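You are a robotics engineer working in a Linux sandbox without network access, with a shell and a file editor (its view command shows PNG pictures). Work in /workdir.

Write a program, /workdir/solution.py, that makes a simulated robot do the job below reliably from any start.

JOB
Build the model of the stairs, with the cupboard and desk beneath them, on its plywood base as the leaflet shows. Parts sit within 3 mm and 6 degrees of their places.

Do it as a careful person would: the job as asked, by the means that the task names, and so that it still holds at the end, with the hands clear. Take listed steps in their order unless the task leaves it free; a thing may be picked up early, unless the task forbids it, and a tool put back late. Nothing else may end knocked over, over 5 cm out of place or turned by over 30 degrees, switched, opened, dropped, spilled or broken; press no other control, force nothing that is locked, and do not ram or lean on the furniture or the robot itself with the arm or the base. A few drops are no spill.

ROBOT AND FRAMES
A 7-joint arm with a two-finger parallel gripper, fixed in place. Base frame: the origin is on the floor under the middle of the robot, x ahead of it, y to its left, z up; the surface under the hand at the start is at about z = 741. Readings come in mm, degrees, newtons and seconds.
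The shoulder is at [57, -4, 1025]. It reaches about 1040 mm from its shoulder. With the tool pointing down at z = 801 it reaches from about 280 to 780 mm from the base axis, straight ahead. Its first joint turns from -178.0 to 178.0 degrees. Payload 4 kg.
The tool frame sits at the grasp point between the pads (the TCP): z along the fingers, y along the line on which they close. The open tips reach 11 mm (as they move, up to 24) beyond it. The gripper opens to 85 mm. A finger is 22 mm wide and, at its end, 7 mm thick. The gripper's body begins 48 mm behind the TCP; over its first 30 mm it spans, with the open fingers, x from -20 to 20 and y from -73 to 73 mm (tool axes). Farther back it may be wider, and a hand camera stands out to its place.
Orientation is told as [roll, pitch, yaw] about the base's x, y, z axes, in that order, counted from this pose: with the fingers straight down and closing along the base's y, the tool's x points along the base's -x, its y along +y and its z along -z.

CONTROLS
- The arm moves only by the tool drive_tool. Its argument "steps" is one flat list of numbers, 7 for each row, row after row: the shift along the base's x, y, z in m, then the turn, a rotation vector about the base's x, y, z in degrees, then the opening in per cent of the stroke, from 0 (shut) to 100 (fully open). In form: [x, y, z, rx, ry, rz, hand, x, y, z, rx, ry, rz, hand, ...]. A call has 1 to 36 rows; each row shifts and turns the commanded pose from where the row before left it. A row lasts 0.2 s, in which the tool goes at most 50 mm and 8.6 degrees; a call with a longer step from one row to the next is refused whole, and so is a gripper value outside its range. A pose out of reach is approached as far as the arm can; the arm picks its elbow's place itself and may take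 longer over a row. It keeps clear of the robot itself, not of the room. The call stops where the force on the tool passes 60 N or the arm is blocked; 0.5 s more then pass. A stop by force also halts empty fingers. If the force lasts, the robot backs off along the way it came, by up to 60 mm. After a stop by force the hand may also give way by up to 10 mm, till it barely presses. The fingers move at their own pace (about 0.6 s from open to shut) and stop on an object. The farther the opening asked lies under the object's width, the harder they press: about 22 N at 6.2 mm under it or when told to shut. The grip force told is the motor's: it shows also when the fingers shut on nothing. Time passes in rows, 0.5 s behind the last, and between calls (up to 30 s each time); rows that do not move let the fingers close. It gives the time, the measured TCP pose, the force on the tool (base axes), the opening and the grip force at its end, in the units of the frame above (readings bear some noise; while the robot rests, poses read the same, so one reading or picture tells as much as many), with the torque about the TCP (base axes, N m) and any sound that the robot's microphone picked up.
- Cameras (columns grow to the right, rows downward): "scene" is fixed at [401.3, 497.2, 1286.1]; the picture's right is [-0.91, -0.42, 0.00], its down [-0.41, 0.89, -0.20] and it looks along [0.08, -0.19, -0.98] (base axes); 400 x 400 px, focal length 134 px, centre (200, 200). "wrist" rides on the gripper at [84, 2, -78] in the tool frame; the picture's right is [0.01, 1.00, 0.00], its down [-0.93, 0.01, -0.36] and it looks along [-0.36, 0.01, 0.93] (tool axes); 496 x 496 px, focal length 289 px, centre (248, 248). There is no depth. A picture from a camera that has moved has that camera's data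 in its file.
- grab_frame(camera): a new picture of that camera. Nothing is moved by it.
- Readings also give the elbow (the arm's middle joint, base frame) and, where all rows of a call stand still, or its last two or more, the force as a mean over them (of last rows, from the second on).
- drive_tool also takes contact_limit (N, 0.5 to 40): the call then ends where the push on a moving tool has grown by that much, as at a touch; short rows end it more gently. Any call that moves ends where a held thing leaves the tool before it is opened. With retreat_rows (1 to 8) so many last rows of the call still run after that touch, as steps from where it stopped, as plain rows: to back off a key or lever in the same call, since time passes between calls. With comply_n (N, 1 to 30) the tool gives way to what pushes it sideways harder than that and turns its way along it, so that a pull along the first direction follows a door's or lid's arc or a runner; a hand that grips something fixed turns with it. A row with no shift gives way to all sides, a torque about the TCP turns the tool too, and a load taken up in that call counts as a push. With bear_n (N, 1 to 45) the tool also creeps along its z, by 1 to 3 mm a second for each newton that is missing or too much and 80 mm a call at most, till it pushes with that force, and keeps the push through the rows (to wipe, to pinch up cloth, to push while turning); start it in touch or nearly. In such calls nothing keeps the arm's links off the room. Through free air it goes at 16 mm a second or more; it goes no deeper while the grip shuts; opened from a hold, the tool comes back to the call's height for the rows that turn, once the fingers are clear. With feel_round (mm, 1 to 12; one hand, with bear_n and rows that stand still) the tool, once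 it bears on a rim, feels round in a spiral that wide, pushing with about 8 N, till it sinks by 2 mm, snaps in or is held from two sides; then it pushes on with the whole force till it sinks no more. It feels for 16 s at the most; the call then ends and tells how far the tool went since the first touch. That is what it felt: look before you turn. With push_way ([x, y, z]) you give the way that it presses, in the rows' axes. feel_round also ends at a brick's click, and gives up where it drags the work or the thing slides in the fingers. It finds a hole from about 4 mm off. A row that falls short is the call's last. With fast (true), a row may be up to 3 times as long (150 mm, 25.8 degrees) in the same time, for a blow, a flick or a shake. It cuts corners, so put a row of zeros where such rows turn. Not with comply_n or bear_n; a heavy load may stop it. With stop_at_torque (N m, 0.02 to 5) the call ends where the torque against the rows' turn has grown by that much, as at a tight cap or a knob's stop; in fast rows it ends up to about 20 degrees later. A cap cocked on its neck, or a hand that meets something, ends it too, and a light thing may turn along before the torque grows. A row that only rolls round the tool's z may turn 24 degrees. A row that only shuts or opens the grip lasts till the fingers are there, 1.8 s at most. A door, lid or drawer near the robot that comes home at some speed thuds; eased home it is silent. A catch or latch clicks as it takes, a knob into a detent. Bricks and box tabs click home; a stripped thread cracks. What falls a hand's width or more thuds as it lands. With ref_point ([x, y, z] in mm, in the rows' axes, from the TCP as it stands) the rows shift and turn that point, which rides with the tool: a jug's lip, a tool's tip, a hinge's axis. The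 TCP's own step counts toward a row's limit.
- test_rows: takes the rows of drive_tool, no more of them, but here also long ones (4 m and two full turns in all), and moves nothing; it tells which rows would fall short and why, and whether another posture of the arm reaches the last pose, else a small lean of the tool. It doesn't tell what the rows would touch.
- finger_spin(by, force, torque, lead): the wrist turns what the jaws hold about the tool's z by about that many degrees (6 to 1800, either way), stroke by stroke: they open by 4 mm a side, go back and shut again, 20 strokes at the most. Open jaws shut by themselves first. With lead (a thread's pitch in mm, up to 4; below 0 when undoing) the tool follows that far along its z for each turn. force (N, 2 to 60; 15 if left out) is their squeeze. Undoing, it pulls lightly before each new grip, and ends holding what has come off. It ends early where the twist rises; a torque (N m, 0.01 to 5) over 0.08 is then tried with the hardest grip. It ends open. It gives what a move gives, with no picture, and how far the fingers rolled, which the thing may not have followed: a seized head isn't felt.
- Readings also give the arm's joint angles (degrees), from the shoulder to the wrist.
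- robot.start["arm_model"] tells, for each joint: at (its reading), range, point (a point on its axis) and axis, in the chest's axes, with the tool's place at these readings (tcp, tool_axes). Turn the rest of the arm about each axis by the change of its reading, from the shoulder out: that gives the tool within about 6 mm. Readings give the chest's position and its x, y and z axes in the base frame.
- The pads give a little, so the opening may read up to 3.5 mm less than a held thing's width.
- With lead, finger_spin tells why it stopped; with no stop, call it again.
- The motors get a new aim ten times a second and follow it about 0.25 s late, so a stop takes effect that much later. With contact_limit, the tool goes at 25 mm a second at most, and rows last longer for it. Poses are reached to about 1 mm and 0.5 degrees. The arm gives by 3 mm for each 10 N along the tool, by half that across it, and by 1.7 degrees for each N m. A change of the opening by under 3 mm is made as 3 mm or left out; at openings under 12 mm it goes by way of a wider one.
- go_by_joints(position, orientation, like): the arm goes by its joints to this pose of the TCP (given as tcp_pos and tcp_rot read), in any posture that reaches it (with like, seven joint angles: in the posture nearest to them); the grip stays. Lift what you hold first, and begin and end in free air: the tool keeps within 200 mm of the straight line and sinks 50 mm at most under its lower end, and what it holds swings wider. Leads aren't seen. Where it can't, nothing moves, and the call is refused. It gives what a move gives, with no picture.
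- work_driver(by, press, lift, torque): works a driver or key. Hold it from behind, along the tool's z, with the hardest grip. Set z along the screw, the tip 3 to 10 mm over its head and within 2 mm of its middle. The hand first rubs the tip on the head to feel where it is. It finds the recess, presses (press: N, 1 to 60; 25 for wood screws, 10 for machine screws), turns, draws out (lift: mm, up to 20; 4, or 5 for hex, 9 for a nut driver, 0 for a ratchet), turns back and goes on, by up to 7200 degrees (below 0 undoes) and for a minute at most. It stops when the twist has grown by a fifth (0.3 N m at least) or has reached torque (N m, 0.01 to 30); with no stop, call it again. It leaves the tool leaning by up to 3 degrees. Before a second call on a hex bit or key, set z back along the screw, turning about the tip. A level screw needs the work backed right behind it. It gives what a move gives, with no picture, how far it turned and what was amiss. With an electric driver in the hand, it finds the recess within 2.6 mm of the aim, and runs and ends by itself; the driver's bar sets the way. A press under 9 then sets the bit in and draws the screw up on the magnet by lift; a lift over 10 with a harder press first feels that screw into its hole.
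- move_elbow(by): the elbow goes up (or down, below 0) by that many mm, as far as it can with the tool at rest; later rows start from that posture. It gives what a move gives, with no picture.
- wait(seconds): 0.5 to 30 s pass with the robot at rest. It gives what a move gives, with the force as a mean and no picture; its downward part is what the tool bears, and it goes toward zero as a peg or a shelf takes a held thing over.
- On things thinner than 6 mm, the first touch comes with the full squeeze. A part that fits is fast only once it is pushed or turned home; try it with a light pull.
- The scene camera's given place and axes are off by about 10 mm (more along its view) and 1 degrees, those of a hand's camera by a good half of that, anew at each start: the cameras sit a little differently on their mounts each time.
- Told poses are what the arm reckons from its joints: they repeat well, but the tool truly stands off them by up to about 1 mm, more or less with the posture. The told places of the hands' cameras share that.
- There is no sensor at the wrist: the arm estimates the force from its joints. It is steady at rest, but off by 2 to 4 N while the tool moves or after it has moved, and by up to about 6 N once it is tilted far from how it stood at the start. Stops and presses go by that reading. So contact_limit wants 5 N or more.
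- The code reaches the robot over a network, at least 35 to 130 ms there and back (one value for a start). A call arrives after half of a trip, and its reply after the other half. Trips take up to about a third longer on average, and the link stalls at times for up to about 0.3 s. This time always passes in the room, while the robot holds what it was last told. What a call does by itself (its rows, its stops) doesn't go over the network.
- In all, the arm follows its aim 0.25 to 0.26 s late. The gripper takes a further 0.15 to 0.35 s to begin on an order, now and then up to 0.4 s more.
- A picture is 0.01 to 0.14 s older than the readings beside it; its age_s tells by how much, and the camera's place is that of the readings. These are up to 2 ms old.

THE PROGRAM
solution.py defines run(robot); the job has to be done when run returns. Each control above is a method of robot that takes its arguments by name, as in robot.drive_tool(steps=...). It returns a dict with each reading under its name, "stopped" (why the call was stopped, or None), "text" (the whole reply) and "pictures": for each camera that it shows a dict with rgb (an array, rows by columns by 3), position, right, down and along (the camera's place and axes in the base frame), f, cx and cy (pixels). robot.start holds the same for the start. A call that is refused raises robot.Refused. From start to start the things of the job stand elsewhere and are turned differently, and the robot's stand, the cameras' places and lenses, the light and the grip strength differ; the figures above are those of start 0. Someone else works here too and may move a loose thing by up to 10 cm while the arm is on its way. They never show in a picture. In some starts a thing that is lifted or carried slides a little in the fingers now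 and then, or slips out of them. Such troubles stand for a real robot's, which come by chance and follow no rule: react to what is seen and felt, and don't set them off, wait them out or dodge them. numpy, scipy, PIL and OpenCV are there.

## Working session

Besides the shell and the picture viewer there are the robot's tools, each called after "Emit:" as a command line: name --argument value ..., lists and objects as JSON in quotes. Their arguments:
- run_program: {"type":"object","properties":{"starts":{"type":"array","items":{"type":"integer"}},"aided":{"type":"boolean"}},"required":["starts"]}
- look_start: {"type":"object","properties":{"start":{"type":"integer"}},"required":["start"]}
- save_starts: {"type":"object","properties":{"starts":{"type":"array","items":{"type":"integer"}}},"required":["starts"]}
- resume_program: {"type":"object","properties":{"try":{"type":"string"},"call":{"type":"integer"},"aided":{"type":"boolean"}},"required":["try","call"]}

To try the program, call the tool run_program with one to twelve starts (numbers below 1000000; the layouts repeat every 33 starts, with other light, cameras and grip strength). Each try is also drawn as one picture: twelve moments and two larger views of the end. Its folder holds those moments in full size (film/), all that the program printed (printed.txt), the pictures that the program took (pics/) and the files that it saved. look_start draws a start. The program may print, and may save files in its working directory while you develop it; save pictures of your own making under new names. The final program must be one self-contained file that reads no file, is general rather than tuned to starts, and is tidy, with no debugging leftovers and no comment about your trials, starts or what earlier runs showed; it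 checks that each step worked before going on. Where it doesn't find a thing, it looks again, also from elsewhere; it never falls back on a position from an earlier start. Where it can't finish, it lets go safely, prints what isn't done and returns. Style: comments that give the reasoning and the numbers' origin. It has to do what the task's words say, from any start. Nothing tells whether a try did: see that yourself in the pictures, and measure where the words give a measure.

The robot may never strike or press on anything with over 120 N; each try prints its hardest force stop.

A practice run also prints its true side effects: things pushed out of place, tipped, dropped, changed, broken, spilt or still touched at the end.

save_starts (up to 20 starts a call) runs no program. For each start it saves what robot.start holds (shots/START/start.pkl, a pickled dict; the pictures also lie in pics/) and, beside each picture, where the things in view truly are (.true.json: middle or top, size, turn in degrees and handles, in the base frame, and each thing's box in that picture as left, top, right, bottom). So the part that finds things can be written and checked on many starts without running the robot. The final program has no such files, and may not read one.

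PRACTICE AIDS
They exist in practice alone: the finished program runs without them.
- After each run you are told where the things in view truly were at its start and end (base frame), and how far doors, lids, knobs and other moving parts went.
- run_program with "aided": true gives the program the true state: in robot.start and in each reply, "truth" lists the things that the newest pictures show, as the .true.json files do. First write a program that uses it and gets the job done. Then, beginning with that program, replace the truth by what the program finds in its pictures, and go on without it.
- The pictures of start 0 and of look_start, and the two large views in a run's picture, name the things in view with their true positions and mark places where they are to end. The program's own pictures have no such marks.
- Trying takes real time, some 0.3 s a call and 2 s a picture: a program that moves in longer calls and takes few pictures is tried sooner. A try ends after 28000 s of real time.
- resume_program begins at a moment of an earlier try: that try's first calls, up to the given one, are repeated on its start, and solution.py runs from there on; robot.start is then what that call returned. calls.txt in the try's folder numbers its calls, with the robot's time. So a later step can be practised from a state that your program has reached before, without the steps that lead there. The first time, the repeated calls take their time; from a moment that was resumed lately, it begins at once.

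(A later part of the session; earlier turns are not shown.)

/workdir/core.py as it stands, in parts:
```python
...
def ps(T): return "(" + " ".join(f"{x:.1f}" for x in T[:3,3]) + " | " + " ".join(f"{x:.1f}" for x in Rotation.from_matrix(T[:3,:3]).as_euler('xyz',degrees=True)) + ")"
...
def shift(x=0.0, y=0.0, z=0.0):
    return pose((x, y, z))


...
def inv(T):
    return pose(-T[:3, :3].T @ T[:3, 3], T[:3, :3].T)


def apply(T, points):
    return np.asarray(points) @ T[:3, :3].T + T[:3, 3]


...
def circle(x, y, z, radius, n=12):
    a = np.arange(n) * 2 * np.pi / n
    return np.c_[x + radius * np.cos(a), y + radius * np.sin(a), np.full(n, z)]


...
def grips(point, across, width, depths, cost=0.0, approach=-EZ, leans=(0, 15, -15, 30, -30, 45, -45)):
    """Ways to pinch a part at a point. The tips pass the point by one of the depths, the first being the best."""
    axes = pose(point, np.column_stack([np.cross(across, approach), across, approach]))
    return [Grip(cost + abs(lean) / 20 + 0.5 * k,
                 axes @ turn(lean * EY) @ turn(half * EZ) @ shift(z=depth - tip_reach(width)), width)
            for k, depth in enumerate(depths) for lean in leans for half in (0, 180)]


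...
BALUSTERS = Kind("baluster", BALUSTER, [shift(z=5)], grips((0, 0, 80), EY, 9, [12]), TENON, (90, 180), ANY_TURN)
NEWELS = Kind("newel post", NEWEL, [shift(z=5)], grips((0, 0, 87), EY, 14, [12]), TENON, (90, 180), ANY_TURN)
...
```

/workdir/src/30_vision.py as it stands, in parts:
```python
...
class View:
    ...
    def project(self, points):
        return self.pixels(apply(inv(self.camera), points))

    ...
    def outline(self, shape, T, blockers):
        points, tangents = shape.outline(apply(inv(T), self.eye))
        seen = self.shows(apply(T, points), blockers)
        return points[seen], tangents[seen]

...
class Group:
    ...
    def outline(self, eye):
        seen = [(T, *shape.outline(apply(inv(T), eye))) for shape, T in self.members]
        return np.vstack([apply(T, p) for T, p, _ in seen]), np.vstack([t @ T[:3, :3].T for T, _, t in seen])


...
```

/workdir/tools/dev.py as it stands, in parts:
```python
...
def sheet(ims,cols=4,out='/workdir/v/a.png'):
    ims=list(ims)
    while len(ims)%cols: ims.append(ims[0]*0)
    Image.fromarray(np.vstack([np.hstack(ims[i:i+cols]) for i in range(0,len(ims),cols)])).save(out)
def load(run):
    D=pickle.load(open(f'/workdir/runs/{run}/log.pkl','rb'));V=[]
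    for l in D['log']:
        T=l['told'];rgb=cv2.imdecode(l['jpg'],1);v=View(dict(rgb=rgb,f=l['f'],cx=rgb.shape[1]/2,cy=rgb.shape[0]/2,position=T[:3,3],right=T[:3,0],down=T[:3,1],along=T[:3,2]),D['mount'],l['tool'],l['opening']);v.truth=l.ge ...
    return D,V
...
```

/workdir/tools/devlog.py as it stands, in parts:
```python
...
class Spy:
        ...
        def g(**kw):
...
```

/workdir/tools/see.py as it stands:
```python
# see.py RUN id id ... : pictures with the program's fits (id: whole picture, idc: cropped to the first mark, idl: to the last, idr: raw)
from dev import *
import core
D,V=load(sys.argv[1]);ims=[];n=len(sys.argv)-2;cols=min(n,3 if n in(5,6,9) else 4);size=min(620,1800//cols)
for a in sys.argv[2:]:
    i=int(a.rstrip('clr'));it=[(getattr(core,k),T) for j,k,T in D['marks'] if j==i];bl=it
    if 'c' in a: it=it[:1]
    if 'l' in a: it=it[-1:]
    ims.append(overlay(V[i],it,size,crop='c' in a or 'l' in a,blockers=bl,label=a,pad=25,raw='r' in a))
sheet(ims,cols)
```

```bash
cd /workdir && ls runs runs/008_start2 | head -60; sed -n '/checkpoint 4 /,$p' runs/008_start2/notes.txt | cut -c1-170 | head -330
```

```text
runs:
003_start0
004_start1
005_start1
006_start0
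006_start15
007_start2
008_start2

runs/008_start2:
calls.txt
film
film.png
log.pkl
notes.txt
pics
printed.txt
solution.py
== checkpoint 4 call 136 t 259.30 real 195
pick wall string 1.69 0.00 0.92 0.77 22 28 (32.0 0.0 107.9 | 180.0 0.0 180.0)
 remeasure 46 0.77 0.77 233 0.98 (-215.4 -19.7 -15.3 | -0.0 0.2 -90.0)
 remeasure 47 0.76 0.75 141 0.97 (-215.2 -19.8 -15.4 | -0.0 0.3 -90.0)
 at (-0.2 -0.1 -0.2 | 0.1 -0.1 0.1) [ 0.6 -1.   0.1]
 shut 11.80 (-0.2 -0.1 -0.5 | 0.1 -0.1 0.1) [ 0.6 -1.2  0.4] 21.80
 lifted 11.80 [ 1.6  0.  -3.4]
 held 48 0.76 82 (-0.7 0.4 0.0 | 0.1 -0.2 0.0) [0.2  0.14 0.34 0.27 0.38 0.19]
 held 49 0.59 82 (-0.8 0.3 0.1 | -0.0 -0.2 0.2) [0.2  0.15 0.33 0.29 0.35 0.2 ]
 sight 49 0.72 388 (0.0 0.3 -0.3 | 0.0 -0.0 -0.0)
 hover (0.6 -0.2 11.4 | 0.3 -0.1 0.2) [ 0.4 -0.8 -3.1]
 held 50 0.63 81 (-0.8 0.3 0.0 | 0.1 -0.3 0.1) [0.21 0.15 0.35 0.28 0.34 0.19]
 sight 50 0.72 389 (0.1 0.1 -0.1 | -0.0 -0.0 -0.0)
 hover (0.1 -0.5 11.5 | -0.2 0.2 0.3) [ 0.5 -0.5 -2.8]
 down (0.6 -0.4 -0.0 | -0.2 -0.2 0.1) [-0.2 -0.8  0.8] [0.09, -0.07, -0.03] True
 sight 51 0.60 544 (0.0 0.2 -0.2 | -0.0 -0.0 -0.0)
INSPECT wall string 0.62 137 (-0.6 -0.4 -0.4 | 0.1 0.3 0.1)
== checkpoint 5 call 154 t 286.50 real 221
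pick open string 1.37 0.00 0.61 0.77 28 28 (24.0 0.0 105.9 | 180.0 0.0 180.0)
 remeasure 52 0.83 0.83 276 0.94 (-255.6 -37.2 -17.1 | 0.2 0.1 -86.1)
 remeasure 53 0.84 0.85 218 0.70 (-255.7 -37.1 -18.2 | 0.0 0.2 -86.1)
 at (0.0 -0.2 -0.2 | -0.5 -0.1 -0.1) [ 0.1 -0.4  0.2]
 shut 11.80 (0.3 0.1 -1.4 | -0.1 0.1 0.2) [ 0.5 -0.8  5.8] 21.80
 lifted 11.80 [ 0.3 -0.9 -2.1]
 held 54 0.87 128 (-1.1 0.5 1.1 | 0.3 -0.5 -0.2) [0.15 0.11 0.21 0.27 0.16 0.18]
 held 55 0.69 130 (-0.6 0.7 2.1 | 0.3 -1.5 0.0) [0.2  0.12 0.35 0.27 0.19 0.19]
 sight 55 0.72 398 (0.2 -0.1 -0.3 | -0.0 0.0 0.0)
 hover (1.2 0.2 11.1 | 0.0 -0.3 -0.3) [ 2.  -3.1 -1.1]
 held 56 0.72 130 (-0.2 0.8 3.0 | 0.3 -1.7 -0.0) [0.23 0.12 0.52 0.26 0.23 0.18]
 sight 56 0.71 414 (0.2 -0.1 -0.4 | -0.0 -0.0 0.1)
 hover (1.4 -0.0 10.9 | -0.2 -0.4 0.2) [ 1.9 -3.5 -0.7]
 down (-0.7 -0.0 4.7 | 0.2 -0.4 0.1) [ 0.5 -1.5  0.5] [0.14, -0.1, 0.07] True
 held 57 0.71 139 (-0.5 0.7 4.3 | 0.3 -2.4 0.1) [0.19 0.11 0.27 0.27 0.18 0.19]
 sight 57 0.71 402 (0.3 -0.2 -0.5 | -0.0 -0.0 0.1)
 hover (0.8 -0.2 11.0 | -0.3 0.1 0.0) [ 0.3 -0.5 -1.6]
 down (0.3 0.3 4.7 | -0.2 -0.2 -0.1) [ 0.9 -0.5  0.1] [-0.09, -0.07, 0.02] True
 held 58 0.74 139 (-0.7 0.6 5.2 | 0.3 -2.2 0.1) [0.19 0.11 0.35 0.27 0.2  0.19]
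 sight 58 0.71 414 (0.2 -0.1 -0.4 | -0.0 0.0 0.0)
 hover (-0.6 -0.1 11.1 | -0.1 0.3 0.0) [ 0.1 -1.3 -1.2]
 down (-0.5 0.0 3.7 | 0.0 0.2 0.0) [ 0.9  0.3 -0.9] [-0.19, 0.01, -0.04] True
 held 59 0.85 145 (-1.3 0.4 7.4 | 0.2 -1.7 0.2) [0.14 0.1  0.14 0.27 0.13 0.19]
 sight 59 0.73 430 (0.1 0.1 -0.1 | -0.0 -0.0 0.0)
 hover (0.1 0.4 10.8 | 0.4 0.3 -0.1) [ 0.9 -0.7 -2.5]
 down (0.2 -0.0 0.1 | 0.2 -0.0 -0.1) [ 1.  -0.9 -0.4] [-0.11, -0.09, 0.04] True
 sight 60 0.70 505 (0.0 0.0 -0.3 | -0.0 -0.0 0.0)
INSPECT open string 0.86 217 (-0.4 0.3 -0.1 | 0.1 -0.1 0.0)
== checkpoint 6 call 184 t 327.80 real 269
pick tread 2.76 0.50 1.69 0.57 59 59 (0.0 0.0 23.7 | 180.0 0.0 90.0)
 remeasure 61 0.90 0.90 145 0.98 (385.1 -96.5 -8.3 | 0.1 -0.1 -76.0)
 remeasure 62 0.91 0.93 121 0.97 (385.3 -96.6 -8.3 | 0.2 0.1 -75.9)
 at (0.2 -0.9 0.3 | -0.1 0.0 -0.0) [-0.6 -1.6  0.6]
 shut 43.30 (-0.1 -1.1 0.3 | -0.2 0.0 -0.1) [-0.4 -1.5  0.8] 21.70
 lifted 43.30 [ 0.5 -0.9 -0.5]
 held 63 0.90 102 (-0.9 0.5 -0.9 | 0.3 -0.2 -0.2) [0.12 0.09 0.24 0.35 0.21 0.1 ]
 held 64 0.85 102 (-1.0 0.4 -0.6 | 0.6 -0.4 -0.1) [0.13 0.08 0.25 0.35 0.22 0.11]
 sight 64 0.77 274 (-0.2 -0.2 -0.0 | 0.0 0.0 0.0)
 hover (0.3 0.4 9.1 | -0.0 0.2 0.2) [-0.3 -0.9 -1.6]
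 held 65 0.80 102 (-1.0 0.5 -0.5 | 0.8 -0.5 -0.2) [0.14 0.09 0.27 0.34 0.23 0.11]
 sight 65 0.77 199 (-0.1 -0.2 -0.2 | 0.0 -0.0 0.0)
 hover (0.2 0.4 8.7 | 0.3 -0.0 -0.2) [ 1.2 -1.  -1.3]
 down (-0.5 0.3 0.1 | -0.0 -0.1 0.3) [ 1.2 -1.6 -0.1] [0.09, 0.14, 0.13] True
 sight 66 0.67 419 (-0.1 0.1 -0.3 | 0.0 0.0 0.0)
INSPECT tread 0.72 123 (-0.6 -0.5 -0.8 | -0.2 -0.0 0.1)
== checkpoint 7 call 202 t 358.20 real 295
pick tread 3.10 0.50 1.46 1.14 59 59 (0.0 0.0 23.7 | 180.0 0.0 90.0)
 remeasure 67 0.91 0.91 144 0.98 (225.5 -103.7 -8.6 | -0.2 -0.0 71.3)
 remeasure 68 0.91 0.91 121 0.97 (225.3 -103.5 -8.3 | -0.1 -0.2 71.2)
 at (0.2 -0.1 0.1 | 0.3 -0.2 0.1) [-2.  -1.5 -1.6]
 shut 42.90 (0.2 -0.3 0.1 | 0.3 -0.2 0.1) [-2.1 -1.6 -1.6] 21.90
 lifted 42.90 [-0.4 -1.2 -3.4]
 held 69 0.92 100 (-0.8 0.3 -0.3 | -0.1 0.1 0.0) [0.12 0.08 0.24 0.33 0.21 0.1 ]
 held 70 0.86 100 (-0.8 0.4 -0.2 | -0.2 -0.1 -0.0) [0.13 0.09 0.28 0.33 0.23 0.11]
 sight 70 0.62 541 (-0.1 0.3 -0.1 | 0.0 -0.0 0.1)
 hover (1.6 0.2 9.3 | -0.1 -0.1 0.2) [-0.9 -0.1 -0.7]
 held 71 0.87 100 (-0.9 0.4 -0.1 | -0.3 -0.0 0.0) [0.13 0.08 0.26 0.33 0.22 0.11]
 sight 71 0.67 428 (-0.0 -0.1 -0.2 | 0.0 -0.0 0.0)
 hover (1.5 0.5 9.3 | -0.0 -0.1 0.1) [-0.8 -0.2 -0.5]
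 down (-0.6 0.2 -2.0 | 0.1 -0.1 -0.1) [-1.2 -0.6  2.6] [0.11, -0.25, 0.04] False
 sight 72 0.63 606 (0.0 0.2 -0.4 | 0.0 -0.0 0.0)
INSPECT tread 0.85 123 (-0.9 0.1 -0.3 | -0.0 -0.1 -1.1)
== checkpoint 8 call 220 t 387.70 real 321
pick tread 2.68 0.50 1.63 0.55 59 59 (0.0 0.0 23.7 | 180.0 0.0 90.0)
 remeasure 73 0.81 0.81 150 0.98 (381.7 65.4 -7.9 | 0.1 -0.0 -107.7)
 remeasure 74 0.86 0.92 121 0.98 (381.3 64.9 -8.0 | 0.2 -0.1 -107.7)
 at (-0.3 -0.1 -0.2 | -0.1 -0.1 0.1) [-2.  -0.2  0.2]
 shut 42.90 (-0.4 -0.0 0.1 | -0.1 -0.1 0.1) [-2.1 -0.3  0.2] 21.90
 lifted 42.90 [-1.7  0.3 -2.8]
 held 75 0.90 101 (-0.0 0.4 0.1 | -0.0 -0.2 -0.0) [0.12 0.08 0.24 0.33 0.21 0.1 ]
 held 76 0.80 101 (-0.3 0.3 0.6 | 0.1 -0.1 -0.1) [0.14 0.09 0.29 0.33 0.25 0.11]
 sight 76 0.61 574 (-0.5 0.3 -0.2 | 0.0 -0.0 0.1)
 hover (0.0 -0.1 8.4 | -0.0 0.3 0.1) [ 0.3 -0.2 -1.6]
 held 77 0.78 101 (-0.3 0.4 0.6 | 0.1 -0.2 -0.1) [0.15 0.09 0.31 0.33 0.26 0.11]
 sight 77 0.62 525 (-0.2 0.0 -0.3 | 0.0 -0.0 0.0)
 hover (0.1 0.4 8.9 | 0.3 -0.0 0.1) [-0.1  0.4 -2. ]
 down (-0.1 0.2 0.1 | -0.0 -0.0 0.1) [ 1.4 -0.1 -1.5] [-0.06, 0.17, -0.07] True
 sight 78 0.65 586 (-0.3 -0.0 -0.1 | 0.1 -0.0 0.0)
INSPECT tread 0.79 123 (-0.2 -0.3 -0.6 | 0.1 0.1 -0.0)
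== checkpoint 9 call 238 t 417.60 real 346
pick tread 2.41 0.50 1.38 0.53 59 59 (0.0 0.0 23.7 | 180.0 0.0 90.0)
 remeasure 79 0.89 0.89 144 0.98 (246.0 0.6 -8.1 | -0.1 -0.1 77.8)
 remeasure 80 0.90 0.92 121 0.97 (246.0 0.6 -8.1 | -0.1 -0.2 77.7)
 at (-0.8 -0.3 0.4 | 0.0 0.2 0.2) [ 0.9 -1.2 -0.4]
 shut 43.30 (-0.7 -0.5 -0.1 | 0.0 0.2 0.2) [ 0.5 -0.8 -0.6] 21.60
 lifted 43.30 [ 1.1 -1.7 -1.6]
 held 81 0.85 101 (0.2 0.4 0.2 | 0.0 -0.2 -0.1) [0.12 0.09 0.24 0.35 0.22 0.11]
 held 82 0.77 102 (-0.0 0.4 0.6 | 0.0 -0.4 -0.1) [0.14 0.09 0.28 0.33 0.24 0.11]
 sight 82 0.64 631 (-0.2 0.0 -0.3 | 0.1 -0.0 0.0)
 hover (-0.1 -0.1 9.1 | -0.2 0.1 0.2) [-0.2  0.3  0.9]
 held 83 0.76 102 (-0.1 0.3 0.7 | 0.1 -0.5 -0.1) [0.14 0.09 0.28 0.34 0.24 0.11]
 sight 83 0.65 547 (-0.1 -0.1 -0.4 | 0.1 -0.0 0.0)
 hover (0.1 -0.1 9.2 | 0.0 -0.3 -0.3) [-0.2  0.6  0.7]
 down (-0.1 -0.1 0.1 | -0.2 -0.0 0.0) [-1.4 -1.1  0.6] [0.07, -0.23, 0.07] True
 sight 84 0.67 705 (-0.0 -0.0 -0.4 | 0.1 -0.0 0.1)
INSPECT tread 0.72 124 (-0.3 0.0 -0.8 | -0.2 -0.1 -0.0)
== checkpoint 10 call 256 t 445.70 real 369
pick tread 1.92 0.00 1.40 0.52 53 59 (0.0 0.0 20.2 | 180.0 0.0 90.0)
 remeasure 85 0.90 0.90 144 0.98 (363.3 -8.8 -8.4 | 0.0 0.2 -96.9)
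 remeasure 86 0.91 0.94 121 0.98 (363.0 -8.9 -8.1 | 0.1 0.3 -96.9)
 at (0.3 -0.1 1.0 | -0.1 -0.0 0.2) [-0.1 -0.1 -0.4]
 shut 42.90 (0.5 -0.3 0.5 | 0.2 0.2 -0.3) [-0.1  0.3 -1.2] 21.70
 lifted 42.90 [-1.1 -0.1 -3.7]
 held 87 0.91 99 (-0.9 0.4 -0.7 | -0.1 -0.4 -0.1) [0.13 0.08 0.23 0.33 0.2  0.1 ]
 held 88 0.74 99 (-1.0 0.3 -0.3 | -0.3 -0.6 -0.1) [0.16 0.08 0.29 0.34 0.25 0.11]
 sight 88 0.65 610 (0.1 0.2 -0.0 | 0.1 -0.0 -0.0)
 hover (0.0 -0.1 8.7 | -0.1 -0.2 -0.1) [-0.3 -1.5 -0.2]
 held 89 0.72 99 (-1.1 0.3 -0.2 | -0.5 -0.6 -0.2) [0.16 0.08 0.3  0.34 0.26 0.12]
 sight 89 0.64 578 (-0.1 0.3 -0.0 | 0.0 -0.0 0.0)
 hover (0.3 -0.3 8.9 | 0.3 -0.1 0.4) [-0.8 -2.1 -1.3]
 down (0.6 0.4 -0.3 | -0.2 0.1 0.1) [-0.1 -1.2  3.8] [-0.1, -0.02, 0.08] False
 sight 90 0.67 695 (0.0 0.5 -0.2 | 0.0 -0.0 -0.0)
INSPECT tread 0.73 123 (0.3 0.1 -0.7 | -0.1 -0.1 0.1)
== checkpoint 11 call 274 t 474.60 real 392
pick tread 2.24 0.00 1.74 0.51 59 59 (0.0 0.0 20.2 | 180.0 0.0 90.0)
 remeasure 91 0.90 0.90 148 0.98 (225.6 73.9 -7.9 | 0.1 0.4 -83.8)
 remeasure 92 0.91 0.92 121 0.97 (225.4 73.6 -8.1 | 0.3 0.1 -83.8)
 at (-0.1 -0.2 -0.2 | 0.2 -0.3 0.1) [ 0.7 -0.3 -1.5]
 shut 42.90 (0.0 -0.4 0.0 | 0.2 -0.1 -0.1) [-1.2 -1.2 -2.3] 21.50
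 lifted 42.90 [ 1.  -0.1 -1.8]
 held 93 0.88 98 (-0.0 0.4 -0.9 | -0.3 -0.5 -0.1) [0.13 0.08 0.23 0.34 0.21 0.1 ]
 held 94 0.71 99 (-0.1 0.4 -0.8 | -0.5 -0.7 -0.0) [0.15 0.08 0.28 0.35 0.25 0.12]
 sight 94 0.68 489 (0.3 0.1 -0.1 | 0.0 0.0 0.0)
 hover (-0.1 0.1 9.1 | -0.2 0.2 -0.1) [-2.  -2.1 -0.3]
 held 95 0.72 100 (-0.1 0.4 -0.8 | -0.7 -0.7 -0.1) [0.16 0.08 0.29 0.35 0.26 0.12]
 sight 95 0.70 453 (0.2 0.3 -0.1 | 0.0 0.0 0.1)
 hover (0.0 0.0 9.3 | -0.1 -0.0 -0.1) [-1.9 -2.1 -0.3]
 down (0.0 0.5 -0.2 | -0.1 -0.0 -0.1) [-1.2 -2.3  0.7] [0.1, -0.2, 0.1] True
 sight 96 0.68 571 (0.3 0.5 -0.1 | 0.0 0.0 0.0)
INSPECT tread 0.75 123 (-0.5 -0.2 -0.6 | 0.0 -0.1 -0.0)
== checkpoint 12 call 292 t 501.90 real 414
pick baluster 1.18 0.00 0.62 0.56 25 25 (0.0 0.0 92.9 | 180.0 0.0 180.0)
 remeasure 97 0.83 0.83 61 0.94 (200.3 -180.1 -13.0 | -0.1 0.1 -135.0)
 remeasure 98 0.80 0.76 50 0.93 (200.1 -179.9 -12.8 | -0.1 0.1 -135.0)
 at (-0.0 0.5 -0.3 | -0.3 0.0 -0.1) [ 0.  -2.9  0.4]
 shut 9.20 (-0.1 0.3 -0.5 | -0.2 0.1 -0.1) [ 0.3 -2.6  0.8] 22.20
 lifted 9.20 [ 0.  -3.6 -1.1]
 held 99 0.69 40 (-0.4 0.3 -0.1 | 0.2 -1.2 0.0) [0.46 0.16 0.51 0.22 0.45 0.4 ]
 held 100 0.68 41 (-0.5 0.4 -0.2 | 0.3 -1.5 0.0) [0.46 0.15 0.52 0.2  0.4  0.4 ]
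 sight 100 0.65 767 (-0.4 0.2 -0.1 | 0.0 0.0 0.1)
 hover (0.3 0.0 16.4 | -0.0 -0.2 0.1) [ 0.4 -0.5 -1.2]
 held 101 0.70 40 (-0.5 0.4 -0.2 | 0.4 -1.4 0.0) [0.46 0.14 0.52 0.2  0.37 0.4 ]
 sight 101 0.65 751 (-0.2 0.3 -0.2 | 0.0 -0.0 0.0)
 hover (0.1 -0.1 16.5 | -0.1 -0.1 0.1) [ 0.2 -0.5 -1.2]
 down (-0.2 -0.1 13.8 | -0.1 -0.1 0.1) [ 0.6 -0.9 -1. ] [-0.01, -0.01, -0.02] True
 held 102 0.70 40 (-0.5 0.4 -0.2 | 0.4 -1.5 0.0) [0.46 0.14 0.51 0.2  0.38 0.4 ]
 sight 102 0.65 746 (-0.3 0.2 -0.2 | 0.0 -0.0 0.0)
 hover (-0.0 0.7 15.7 | 0.3 0.1 0.1) [ 1.2 -0.6 -2. ]
 down (-0.2 0.8 13.9 | 0.3 0.1 0.1) [ 1.  -0.6 -0.9] [-0.07, 0.21, -0.13] True
 held 103 0.68 40 (-0.4 0.4 -0.3 | 0.4 -1.4 0.0) [0.46 0.14 0.52 0.2  0.38 0.4 ]
 sight 103 0.65 742 (-0.3 0.2 -0.2 | 0.0 -0.0 0.0)
 hover (0.5 -0.5 15.7 | -0.1 -0.2 0.1) [ 0.7 -0.9 -1.6]
 down (0.5 -0.8 13.2 | -0.1 -0.2 0.1) [-0.2 -0.7 -0.5] [0.06, -0.02, -0.02] True
 held 104 0.68 40 (-0.4 0.4 -0.3 | 0.4 -1.5 0.0) [0.46 0.14 0.52 0.2  0.39 0.4 ]
 sight 104 0.66 744 (-0.2 0.2 -0.0 | 0.0 -0.0 0.0)
 hover (-0.6 0.1 15.7 | -0.1 0.4 -0.4) [ 0.1 -0.7 -1.6]
 down (-0.7 0.1 13.5 | -0.1 0.4 -0.4) [ 0.1 -1.5 -0.4] [0.16, 0.07, -0.04] True
 held 105 0.70 40 (-0.4 0.4 -0.3 | 0.4 -1.6 -0.0) [0.46 0.14 0.52 0.2  0.38 0.4 ]
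 sight 105 0.65 739 (-0.3 0.1 -0.1 | 0.0 -0.0 0.0)
 hover (0.0 0.3 15.8 | -0.1 -0.4 0.1) [-0.4 -1.2 -1.3]
 down (0.3 0.2 13.6 | -0.1 -0.5 0.1) [-0.3 -2.  -0.4] [0.21, -0.09, 0.02] True
 held 106 0.69 40 (-0.3 0.4 -0.3 | 0.3 -1.6 -0.0) [0.46 0.14 0.52 0.2  0.4  0.4 ]
 sight 106 0.66 741 (-0.3 0.3 -0.3 | 0.0 -0.0 0.0)
 hover (0.2 0.0 16.6 | -0.0 0.3 0.1) [ 0.2 -1.3 -0.6]
 down (-0.2 -0.1 -2.4 | -0.0 0.2 0.1) [ 0.1 -2.4  1.6] [0.26, -0.02, 0.1] True
 sight 107 0.67 748 (-0.2 0.0 -0.0 | 0.1 -0.0 0.0)
INSPECT baluster 0.60 58 (0.0 0.6 0.1 | 0.5 -0.1 -0.0)
== checkpoint 13 call 330 t 550.10 real 466
pick baluster 1.14 0.00 0.59 0.55 25 25 (0.0 0.0 92.9 | 180.0 0.0 180.0)
 remeasure 108 0.80 0.80 61 0.92 (408.3 -179.7 -13.1 | -0.3 0.1 -150.0)
 remeasure 109 0.80 0.80 50 0.94 (408.4 -180.1 -12.9 | -0.0 0.1 -150.0)
 at (-0.6 0.5 -0.0 | 0.2 0.1 -0.2) [ 0.  -0.2  0. ]
 shut 9.20 (-0.5 0.4 -0.2 | -0.3 0.2 -0.2) [ 0.2 -0.5  0.4] 21.90
 lifted 9.20 [-0.1 -1.1 -0.6]
 held 110 0.61 39 (-0.1 0.2 0.1 | 0.2 -0.8 0.0) [0.47 0.17 0.51 0.23 0.51 0.4 ]
 held 111 0.65 39 (-0.3 0.4 0.0 | 0.5 -1.4 0.0) [0.46 0.16 0.52 0.21 0.43 0.4 ]
 sight 111 0.68 819 (-0.4 0.1 -0.2 | 0.1 -0.0 -0.1)
 hover (1.3 0.1 16.4 | 0.1 -0.3 0.1) [-1.   1.3 -0.5]
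 held 112 0.68 38 (-0.3 0.4 0.0 | 0.5 -1.7 0.0) [0.46 0.16 0.52 0.21 0.36 0.4 ]
 sight 112 0.65 788 (-0.2 0.1 -0.1 | 0.0 -0.0 -0.1)
 hover (-0.5 0.5 15.9 | 0.1 0.2 0.1) [-1.6  1.2 -0.3]
 down (-0.6 0.5 13.7 | 0.1 0.2 0.1) [-1.7  1.  -0.2] [-0.2, -0.26, 0.01] True
 held 113 0.69 39 (-0.3 0.4 -0.0 | 0.5 -1.7 0.0) [0.45 0.14 0.52 0.2  0.35 0.4 ]
 sight 113 0.65 783 (-0.2 0.1 -0.1 | 0.0 -0.0 -0.1)
 hover (0.7 -0.9 15.7 | -0.3 -0.3 0.0) [-1.   1.3 -1. ]
 down (0.2 0.1 13.7 | 0.1 0.0 0.1) [-1.   0.4  0. ] [-0.15, -0.05, 0.02] True
 held 114 0.70 38 (-0.2 0.4 -0.1 | 0.5 -1.7 0.0) [0.46 0.14 0.52 0.2  0.38 0.4 ]
 sight 114 0.65 791 (-0.5 0.3 0.1 | 0.1 -0.0 -0.1)
 hover (0.2 -0.1 15.6 | 0.1 0.1 0.1) [-1.   1.2 -1. ]
 down (0.2 -0.1 13.5 | 0.1 0.0 0.1) [-0.8  0.1  0. ] [-0.11, 0.0, 0.0] True
 held 115 0.72 39 (-0.2 0.4 -0.1 | 0.4 -1.8 0.0) [0.45 0.14 0.52 0.2  0.35 0.4 ]
 sight 115 0.66 802 (-0.3 0.2 0.0 | 0.1 -0.0 -0.1)
 hover (0.2 0.3 15.7 | -0.2 -0.3 -0.4) [-0.4  0.3 -1.2]
 down (-0.2 0.3 13.5 | -0.0 -0.0 -0.1) [-0.1 -0.6 -0.6] [0.06, 0.06, -0.12] True
 held 116 0.71 38 (-0.2 0.4 -0.1 | 0.4 -1.8 0.0) [0.46 0.15 0.52 0.2  0.35 0.4 ]
 sight 116 0.66 778 (-0.2 0.1 -0.0 | 0.1 0.0 -0.1)
 hover (-0.1 0.1 15.8 | 0.0 -0.1 -0.1) [-0.7 -0.4 -1.4]
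 down (-0.1 -0.0 13.8 | 0.0 -0.2 -0.1) [-1.  -0.9  0. ] [0.08, -0.15, -0.12] True
 held 117 0.70 38 (-0.1 0.4 -0.2 | 0.3 -1.8 0.0) [0.46 0.15 0.52 0.21 0.35 0.4 ]
 sight 117 0.66 792 (-0.1 -0.1 -0.1 | 0.1 -0.0 -0.1)
 hover (0.1 0.2 15.7 | 0.1 -0.1 -0.1) [-0.4  0.3 -1.3]
 down (0.7 -0.1 -3.1 | 0.1 -0.2 -0.1) [-0.9  0.3  1.6] [-0.07, -0.16, 0.07] False
 sight 118 0.69 780 (-0.5 0.1 -0.1 | 0.1 0.0 -0.2)
INSPECT baluster 0.79 54 (-0.3 0.0 -0.8 | -1.4 0.2 -0.0)
== checkpoint 14 call 368 t 600.50 real 520
pick baluster 1.15 0.00 0.61 0.54 25 25 (0.0 0.0 92.9 | 180.0 0.0 180.0)
 remeasure 119 0.79 0.79 61 0.93 (328.5 -180.5 -13.2 | -0.1 0.1 -150.0)
 remeasure 120 0.78 0.77 50 0.93 (328.3 -180.0 -12.8 | -0.2 0.0 -150.0)
 at (0.5 0.4 0.0 | -0.1 0.0 -0.2) [ 0.9 -0.7  0.4]
 shut 9.20 (0.4 0.2 0.1 | -0.1 0.0 -0.2) [ 0.8 -0.9  0.5] 21.30
 lifted 9.20 [-1.  -0.2 -1.7]
 held 121 0.56 42 (-0.6 0.3 -0.5 | 0.0 -0.4 0.0) [0.48 0.17 0.51 0.23 0.6  0.4 ]
 held 122 0.72 38 (-0.2 0.4 0.2 | 0.2 -1.3 -0.0) [0.46 0.16 0.51 0.21 0.38 0.4 ]
 sight 122 0.66 804 (-0.3 0.0 -0.3 | 0.1 0.0 -0.2)
 hover (-0.1 0.2 16.0 | 0.2 0.1 0.1) [-0.4 -0.1  0.2]
 held 123 0.72 38 (-0.2 0.4 0.2 | 0.2 -1.4 -0.0) [0.46 0.16 0.52 0.21 0.35 0.4 ]
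 sight 123 0.67 801 (-0.3 0.1 -0.1 | 0.0 0.0 -0.2)
 hover (0.4 -0.0 16.0 | 0.1 -0.1 0.1) [-0.3 -0.2  0.1]
 down (-0.2 -0.1 14.7 | 0.1 -0.1 0.1) [-0.9 -0.2  0.7] [0.0, -0.13, 0.05] True
 held 124 0.70 37 (-0.2 0.4 0.2 | 0.2 -1.4 -0.0) [0.46 0.17 0.52 0.22 0.37 0.4 ]
 sight 124 0.68 791 (-0.3 0.2 -0.3 | 0.0 0.0 -0.2)
 hover (0.2 0.3 16.0 | -0.2 0.3 0.1) [-1.3  0.2 -0.9]
 down (-0.6 0.2 14.6 | -0.2 0.3 0.1) [-0.9 -0.2  0.1] [-0.05, -0.27, -0.07] True
 held 125 0.70 38 (-0.2 0.4 0.3 | 0.2 -1.5 -0.0) [0.46 0.16 0.52 0.21 0.36 0.4 ]
 sight 125 0.67 796 (-0.3 0.2 -0.3 | 0.0 0.0 -0.2)
 hover (0.1 0.1 15.7 | 0.2 -0.1 -0.4) [-0.9 -0.6 -0.1]
 down (-0.2 -0.0 14.9 | 0.2 -0.1 -0.4) [-0.7 -0.8  0.9] [0.12, -0.14, 0.01] True
 held 126 0.72 37 (-0.3 0.4 0.3 | 0.2 -1.5 -0.0) [0.46 0.17 0.51 0.22 0.36 0.4 ]
 sight 126 0.67 789 (-0.4 0.1 -0.4 | 0.0 0.0 -0.2)
 hover (0.6 -0.6 15.7 | -0.2 -0.1 -0.1) [-0.2 -2.4  0.1]
 down (0.5 0.2 -1.9 | -0.2 -0.0 -0.1) [ 0.7 -1.4  2.5] [0.1, 0.02, 0.09] False
 sight 127 0.68 781 (-0.4 -0.0 -0.4 | 0.0 0.0 -0.2)
INSPECT baluster 0.57 56 (0.0 0.3 -0.2 | -0.2 0.1 -0.0)
== checkpoint 15 call 398 t 640.50 real 561
pick baluster 1.14 0.00 0.62 0.52 25 25 (0.0 0.0 92.9 | 180.0 0.0 180.0)
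 remeasure 128 0.81 0.81 61 0.91 (288.4 -180.1 -12.9 | -0.1 0.1 -135.0)
 remeasure 129 0.80 0.79 50 0.94 (288.4 -180.1 -12.8 | -0.1 0.0 -135.0)
 at (-0.3 0.6 -0.1 | 0.1 -0.1 -0.3) [ 1.1 -0.6 -1.7]
 shut 9.20 (-0.3 0.5 -0.1 | 0.1 -0.1 -0.3) [ 0.9 -0.6 -1.8] 22.00
 lifted 9.20 [-0.4  0.2 -2.9]
 held 130 0.66 40 (-0.4 0.2 -0.1 | 0.1 -1.0 0.0) [0.47 0.16 0.51 0.22 0.42 0.4 ]
 held 131 0.69 41 (-0.5 0.4 -0.3 | 0.3 -1.1 -0.0) [0.46 0.13 0.51 0.2  0.4  0.4 ]
 sight 131 0.66 738 (-0.4 0.4 -0.1 | 0.0 -0.0 -0.1)
 hover (0.2 -0.6 16.2 | -0.3 0.0 0.1) [-0.6 -1.1 -2. ]
 held 132 0.70 40 (-0.5 0.4 -0.3 | 0.4 -1.1 -0.0) [0.46 0.13 0.51 0.2  0.38 0.4 ]
 sight 132 0.66 728 (-0.6 0.2 -0.5 | 0.0 -0.0 -0.2)
 hover (0.0 0.6 16.3 | 0.3 0.0 0.1) [-0.4 -1.6 -2.8]
 down (-0.5 0.6 14.1 | 0.2 0.0 0.1) [-0.4 -0.6 -1.6] [0.07, -0.1, 0.0] True
 held 133 0.70 40 (-0.5 0.4 -0.3 | 0.3 -1.2 -0.0) [0.46 0.13 0.51 0.2  0.36 0.4 ]
 sight 133 0.66 727 (-0.6 0.2 -0.4 | 0.0 -0.1 -0.2)
 hover (0.6 -0.4 16.2 | -0.1 0.0 0.1) [ 0.5 -0.7 -2.5]
 down (-0.3 -0.2 14.0 | -0.1 0.0 0.1) [ 0.8 -0.5 -1.5] [0.1, 0.1, 0.1] True
 held 134 0.71 40 (-0.4 0.4 -0.4 | 0.3 -1.3 -0.0) [0.46 0.13 0.51 0.2  0.38 0.4 ]
 sight 134 0.68 744 (-0.4 0.1 -0.2 | 0.0 -0.0 -0.2)
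 hover (0.4 -0.3 16.1 | -0.0 -0.1 0.1) [ 0.  -0.6 -2. ]
 down (-0.0 -0.5 13.8 | -0.0 -0.1 0.1) [ 0.6 -0.7 -0.7] [0.07, 0.11, 0.06] True
 held 135 0.72 40 (-0.4 0.4 -0.4 | 0.3 -1.3 -0.0) [0.46 0.13 0.51 0.2  0.36 0.4 ]
 sight 135 0.67 734 (-0.4 0.3 -0.3 | 0.0 -0.0 -0.1)
 hover (1.0 -0.0 16.0 | -0.1 -0.1 -0.4) [ 1.1 -0.7 -2. ]
 down (0.3 0.1 -2.6 | 0.1 -0.0 -0.2) [ 2.4 -1.7  0.9] [0.19, 0.3, 0.17] False
 sight 136 0.67 727 (-0.4 0.4 -0.2 | 0.0 -0.0 -0.1)
INSPECT baluster 0.70 55 (-0.5 -0.3 -0.8 | -1.5 0.2 -0.0)
== checkpoint 16 call 428 t 680.40 real 608
pick newel post 1.23 0.00 0.51 0.72 30 30 (0.0 0.0 99.9 | 180.0 0.0 180.0)
 remeasure 137 0.68 0.68 75 0.98 (244.6 -180.1 -13.8 | -0.5 -0.0 -104.9)
 remeasure 138 0.61 0.54 62 0.98 (245.9 -180.3 -13.1 | -0.2 0.0 -104.9)
 at (0.3 0.2 0.5 | -0.1 0.2 0.2) [ 1.6 -0.8 -1.8]
 shut 13.70 (0.2 0.2 0.4 | -0.1 0.2 0.2) [ 1.7 -0.9 -1.6] 21.70
 lifted 13.70 [ 1.  -1.5 -3.5]
 held 139 0.72 57 (-1.1 0.4 -0.5 | 0.3 -1.3 0.0) [0.45 0.1  0.49 0.15 0.35 0.4 ]
 held 140 0.59 57 (-1.1 0.4 -0.4 | 0.3 -1.6 0.0) [0.46 0.11 0.49 0.17 0.35 0.4 ]
 sight 140 0.69 496 (-0.4 0.1 0.1 | -0.0 -0.0 -0.1)
 hover (-0.3 -0.1 16.1 | -0.1 -0.1 0.1) [ 0.3 -0.9 -0.3]
 held 141 0.58 56 (-1.2 0.3 -0.4 | 0.3 -1.6 0.0) [0.46 0.12 0.49 0.17 0.36 0.4 ]
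 sight 141 0.70 490 (-0.3 -0.1 -0.3 | -0.0 -0.0 -0.0)
 hover (-0.2 -0.0 15.6 | -0.1 -0.1 0.0) [ 0.6 -0.5 -0.3]
 down (-0.1 0.0 13.1 | -0.1 -0.1 0.0) [ 1.3 -0.4  0.4] [0.03, 0.11, 0.08] True
 held 142 0.58 57 (-1.2 0.3 -0.4 | 0.4 -1.5 0.0) [0.46 0.12 0.49 0.17 0.38 0.4 ]
 sight 142 0.69 483 (-0.3 -0.0 -0.4 | -0.0 -0.0 -0.0)
 hover (-0.0 0.1 16.0 | -0.2 -0.0 0.0) [ 1.6  0.  -0.6]
 down (-0.4 0.1 7.1 | 0.2 0.3 0.0) [ 1.2 -0.5  0.5] [-0.01, 0.12, -0.01] True
 held 143 0.56 57 (-1.2 0.3 -0.3 | 0.4 -1.6 0.0) [0.46 0.11 0.49 0.17 0.37 0.4 ]
 sight 143 0.63 480 (-0.4 0.1 -0.3 | 0.0 -0.0 -0.1)
 hover (-0.2 -0.1 15.6 | -0.2 -0.1 0.1) [ 0.5 -0.4 -1.6]
 down (-0.2 -0.5 7.0 | -0.2 -0.1 0.1) [-0.2 -0.7 -1.5] [0.06, -0.07, 0.04] True
 held 144 0.56 57 (-1.3 0.3 -0.3 | 0.4 -1.5 0.0) [0.46 0.12 0.49 0.18 0.37 0.4 ]
 sight 144 0.63 493 (-0.4 -0.0 -0.3 | -0.0 -0.0 -0.0)
 hover (0.4 1.1 15.6 | 0.5 -0.0 0.0) [-0.5 -1.9 -2.5]
 down (0.1 0.5 6.8 | 0.5 -0.0 0.0) [ 0.5 -1.1 -1.1] [0.15, 0.14, 0.1] True
 held 145 0.58 57 (-1.3 0.3 -0.2 | 0.3 -1.6 0.0) [0.46 0.11 0.49 0.17 0.36 0.4 ]
 sight 145 0.62 480 (-0.7 0.1 -0.3 | -0.0 -0.0 -0.1)
 hover (0.8 -0.0 15.6 | -0.1 -0.1 0.1) [ 0.1 -0.4 -2.4]
 down (0.1 -0.3 7.0 | -0.2 -0.1 0.1) [-1.4 -1.4  0.2] [0.16, -0.27, 0.09] True
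 held 146 0.57 57 (-1.3 0.3 -0.2 | 0.3 -1.5 0.0) [0.46 0.12 0.49 0.17 0.35 0.4 ]
 sight 146 0.61 477 (-0.4 0.2 -0.3 | -0.0 -0.0 -0.1)
 hover (0.4 0.1 16.3 | -0.2 -0.1 -0.4) [-1.5 -1.4 -1.1]
 down (0.4 0.1 6.9 | -0.1 0.0 0.1) [-1.  -1.7  0.7] [0.25, -0.16, 0.06] True
Traceback (most recent call last):
  File "solution.py", line 1432, in run
    checkpoint(b,str(k));b.fit_part(p)
                         ~~~~~~~~~~^^^
  File "solution.py", line 1369, in fit_part
    self.seat(part, plan)
    ~~~~~~~~~^^^^^^^^^^^^
  File "solution.py", line 1353, in seat
    raise Trouble(f"the {part.kind.name} does not go in")
<run_path>.Trouble: the newel post does not go in

== checkpoint end call 463 t 731.00 real 678
```

```bash
cd /workdir/tools && python3 see.py 008_start2 101r 101c 101cr 141r 141c 141cr && echo ok
```

```text
ok
```

View /workdir/v/a.png

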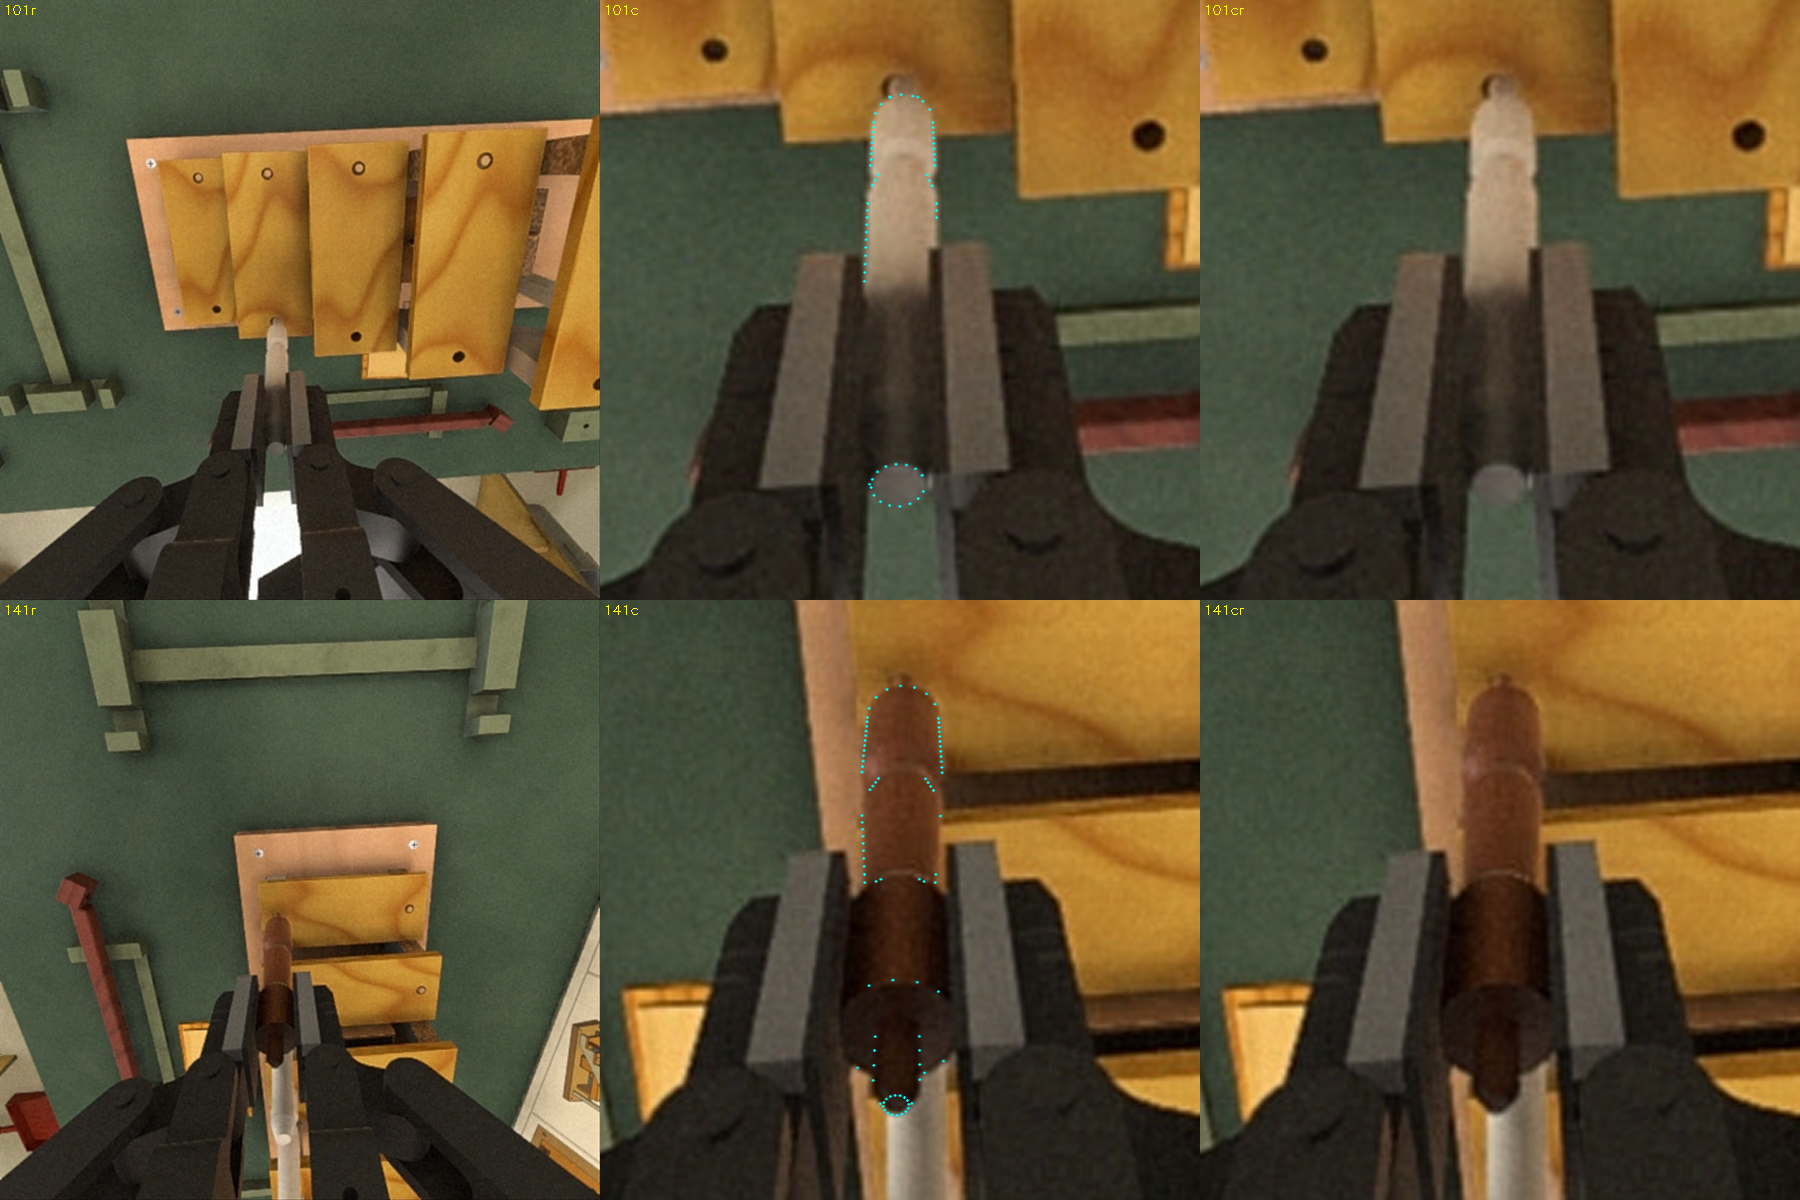

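```bash
cd /workdir/tools && cat > t6.py <<'E'
from dev import *
D,V=load('008_start2');ims=[]
for i,kind in ((99,BALUSTERS),(100,BALUSTERS),(139,NEWELS),(140,NEWELS)):
    v=V[i];g=kind.grips[0]
    T=v.tool@shift(y=.4)@inv(g.pose)
    F=[T for j,k,T in D['marks'] if j==i][0]
    for t in v.truth or []:
        if 'balus' in str(t).lower() or 'newel' in str(t).lower(): print(i,t)
    print('nominal',ps(T@shift(z=47)),'fit',ps(F@shift(z=47)))
    c=v.project(apply(T,(0,0,22)))
    for U in (None,T,F):
        h=32;size=448;k=size/2/h;M=np.array([[k,0,-(c[0]-h)*k],[0,k,-(c[1]-h)*k]])
        im=cv2.warpAffine(v.rgb,M,(size,size),flags=cv2.INTER_CUBIC)
        if U is not None:
            pts=np.vstack([kind.shape.outline(apply(inv(U),v.eye))[0],circle(0,0,2,2.5)])
            for p in (v.project(apply(U,pts))-(c-h))*k: cv2.circle(im,tuple(int(round(q*8)) for q in p),10,(0,255,255),-1,cv2.LINE_AA,3)
        ims.append(im)
sheet([ims[3*j+i] for i in range(3) for j in range(4)],4)
E
python3 t6.py
```

```text
99 {'name': 'newel post', 'centre': [494.0, 184.0, 804.0], 'size': [14.0, 14.0, 107.0], 'yaw': -36.0, 'tilt': 0, 'foot_top_z': [750.0, 857.0]}
99 {'name': 'baluster', 'centre': [429.0, 231.0, 798.0], 'size': [10.0, 10.0, 95.0], 'yaw': -36.0, 'tilt': 0, 'foot_top_z': [750.0, 845.0]}
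99 {'name': 'baluster', 'centre': [461.0, 207.0, 798.0], 'size': [10.0, 10.0, 95.0], 'yaw': -36.0, 'tilt': 0, 'foot_top_z': [750.0, 845.0]}
99 {'name': 'baluster', 'centre': [358.0, 283.0, 822.0], 'size': [10.0, 10.0, 95.0], 'yaw': -36.0, 'tilt': 0, 'foot_top_z': [774.0, 869.0]}
nominal (359.1 282.6 820.9 | -0.0 0.4 -170.7) fit (358.1 282.7 821.0 | -0.2 -0.7 -170.7)
100 {'name': 'baluster', 'centre': [229.0, 550.0, 875.0], 'size': [10.0, 10.0, 95.0], 'yaw': 9.0, 'tilt': 1, 'foot_top_z': [827.0, 922.0]}
nominal (229.7 551.3 873.7 | 0.2 1.6 -125.8) fit (228.7 550.3 873.9 | -0.1 0.2 -125.8)
139 {'name': 'newel post', 'centre': [494.0, 184.0, 804.0], 'size': [14.0, 14.0, 107.0], 'yaw': -36.0, 'tilt': 0, 'foot_top_z': [750.0, 857.0]}
139 {'name': 'newel post', 'centre': [396.0, 255.0, 828.0], 'size': [14.0, 14.0, 107.0], 'yaw': -36.0, 'tilt': 0, 'foot_top_z': [775.0, 882.0]}
nominal (397.0 255.8 820.3 | -0.2 0.5 -141.0) fit (395.4 254.8 820.8 | -0.4 -0.8 -141.0)
140 {'name': 'baluster', 'centre': [292.0, 503.0, 898.0], 'size': [10.0, 10.0, 95.0], 'yaw': 20.0, 'tilt': 0, 'foot_top_z': [850.0, 945.0]}
140 {'name': 'baluster', 'centre': [227.0, 550.0, 846.0], 'size': [10.0, 10.0, 95.0], 'yaw': 9.0, 'tilt': 0, 'foot_top_z': [798.0, 893.0]}
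140 {'name': 'baluster', 'centre': [260.0, 526.0, 872.0], 'size': [10.0, 10.0, 95.0], 'yaw': 23.0, 'tilt': 0, 'foot_top_z': [824.0, 919.0]}
140 {'name': 'newel post', 'centre': [194.0, 574.0, 855.0], 'size': [14.0, 14.0, 107.0], 'yaw': 69.0, 'tilt': 1, 'foot_top_z': [801.0, 908.0]}
nominal (193.8 574.8 847.3 | 0.3 1.6 -35.9) fit (195.4 573.4 847.7 | -0.0 -0.0 -35.9)
```

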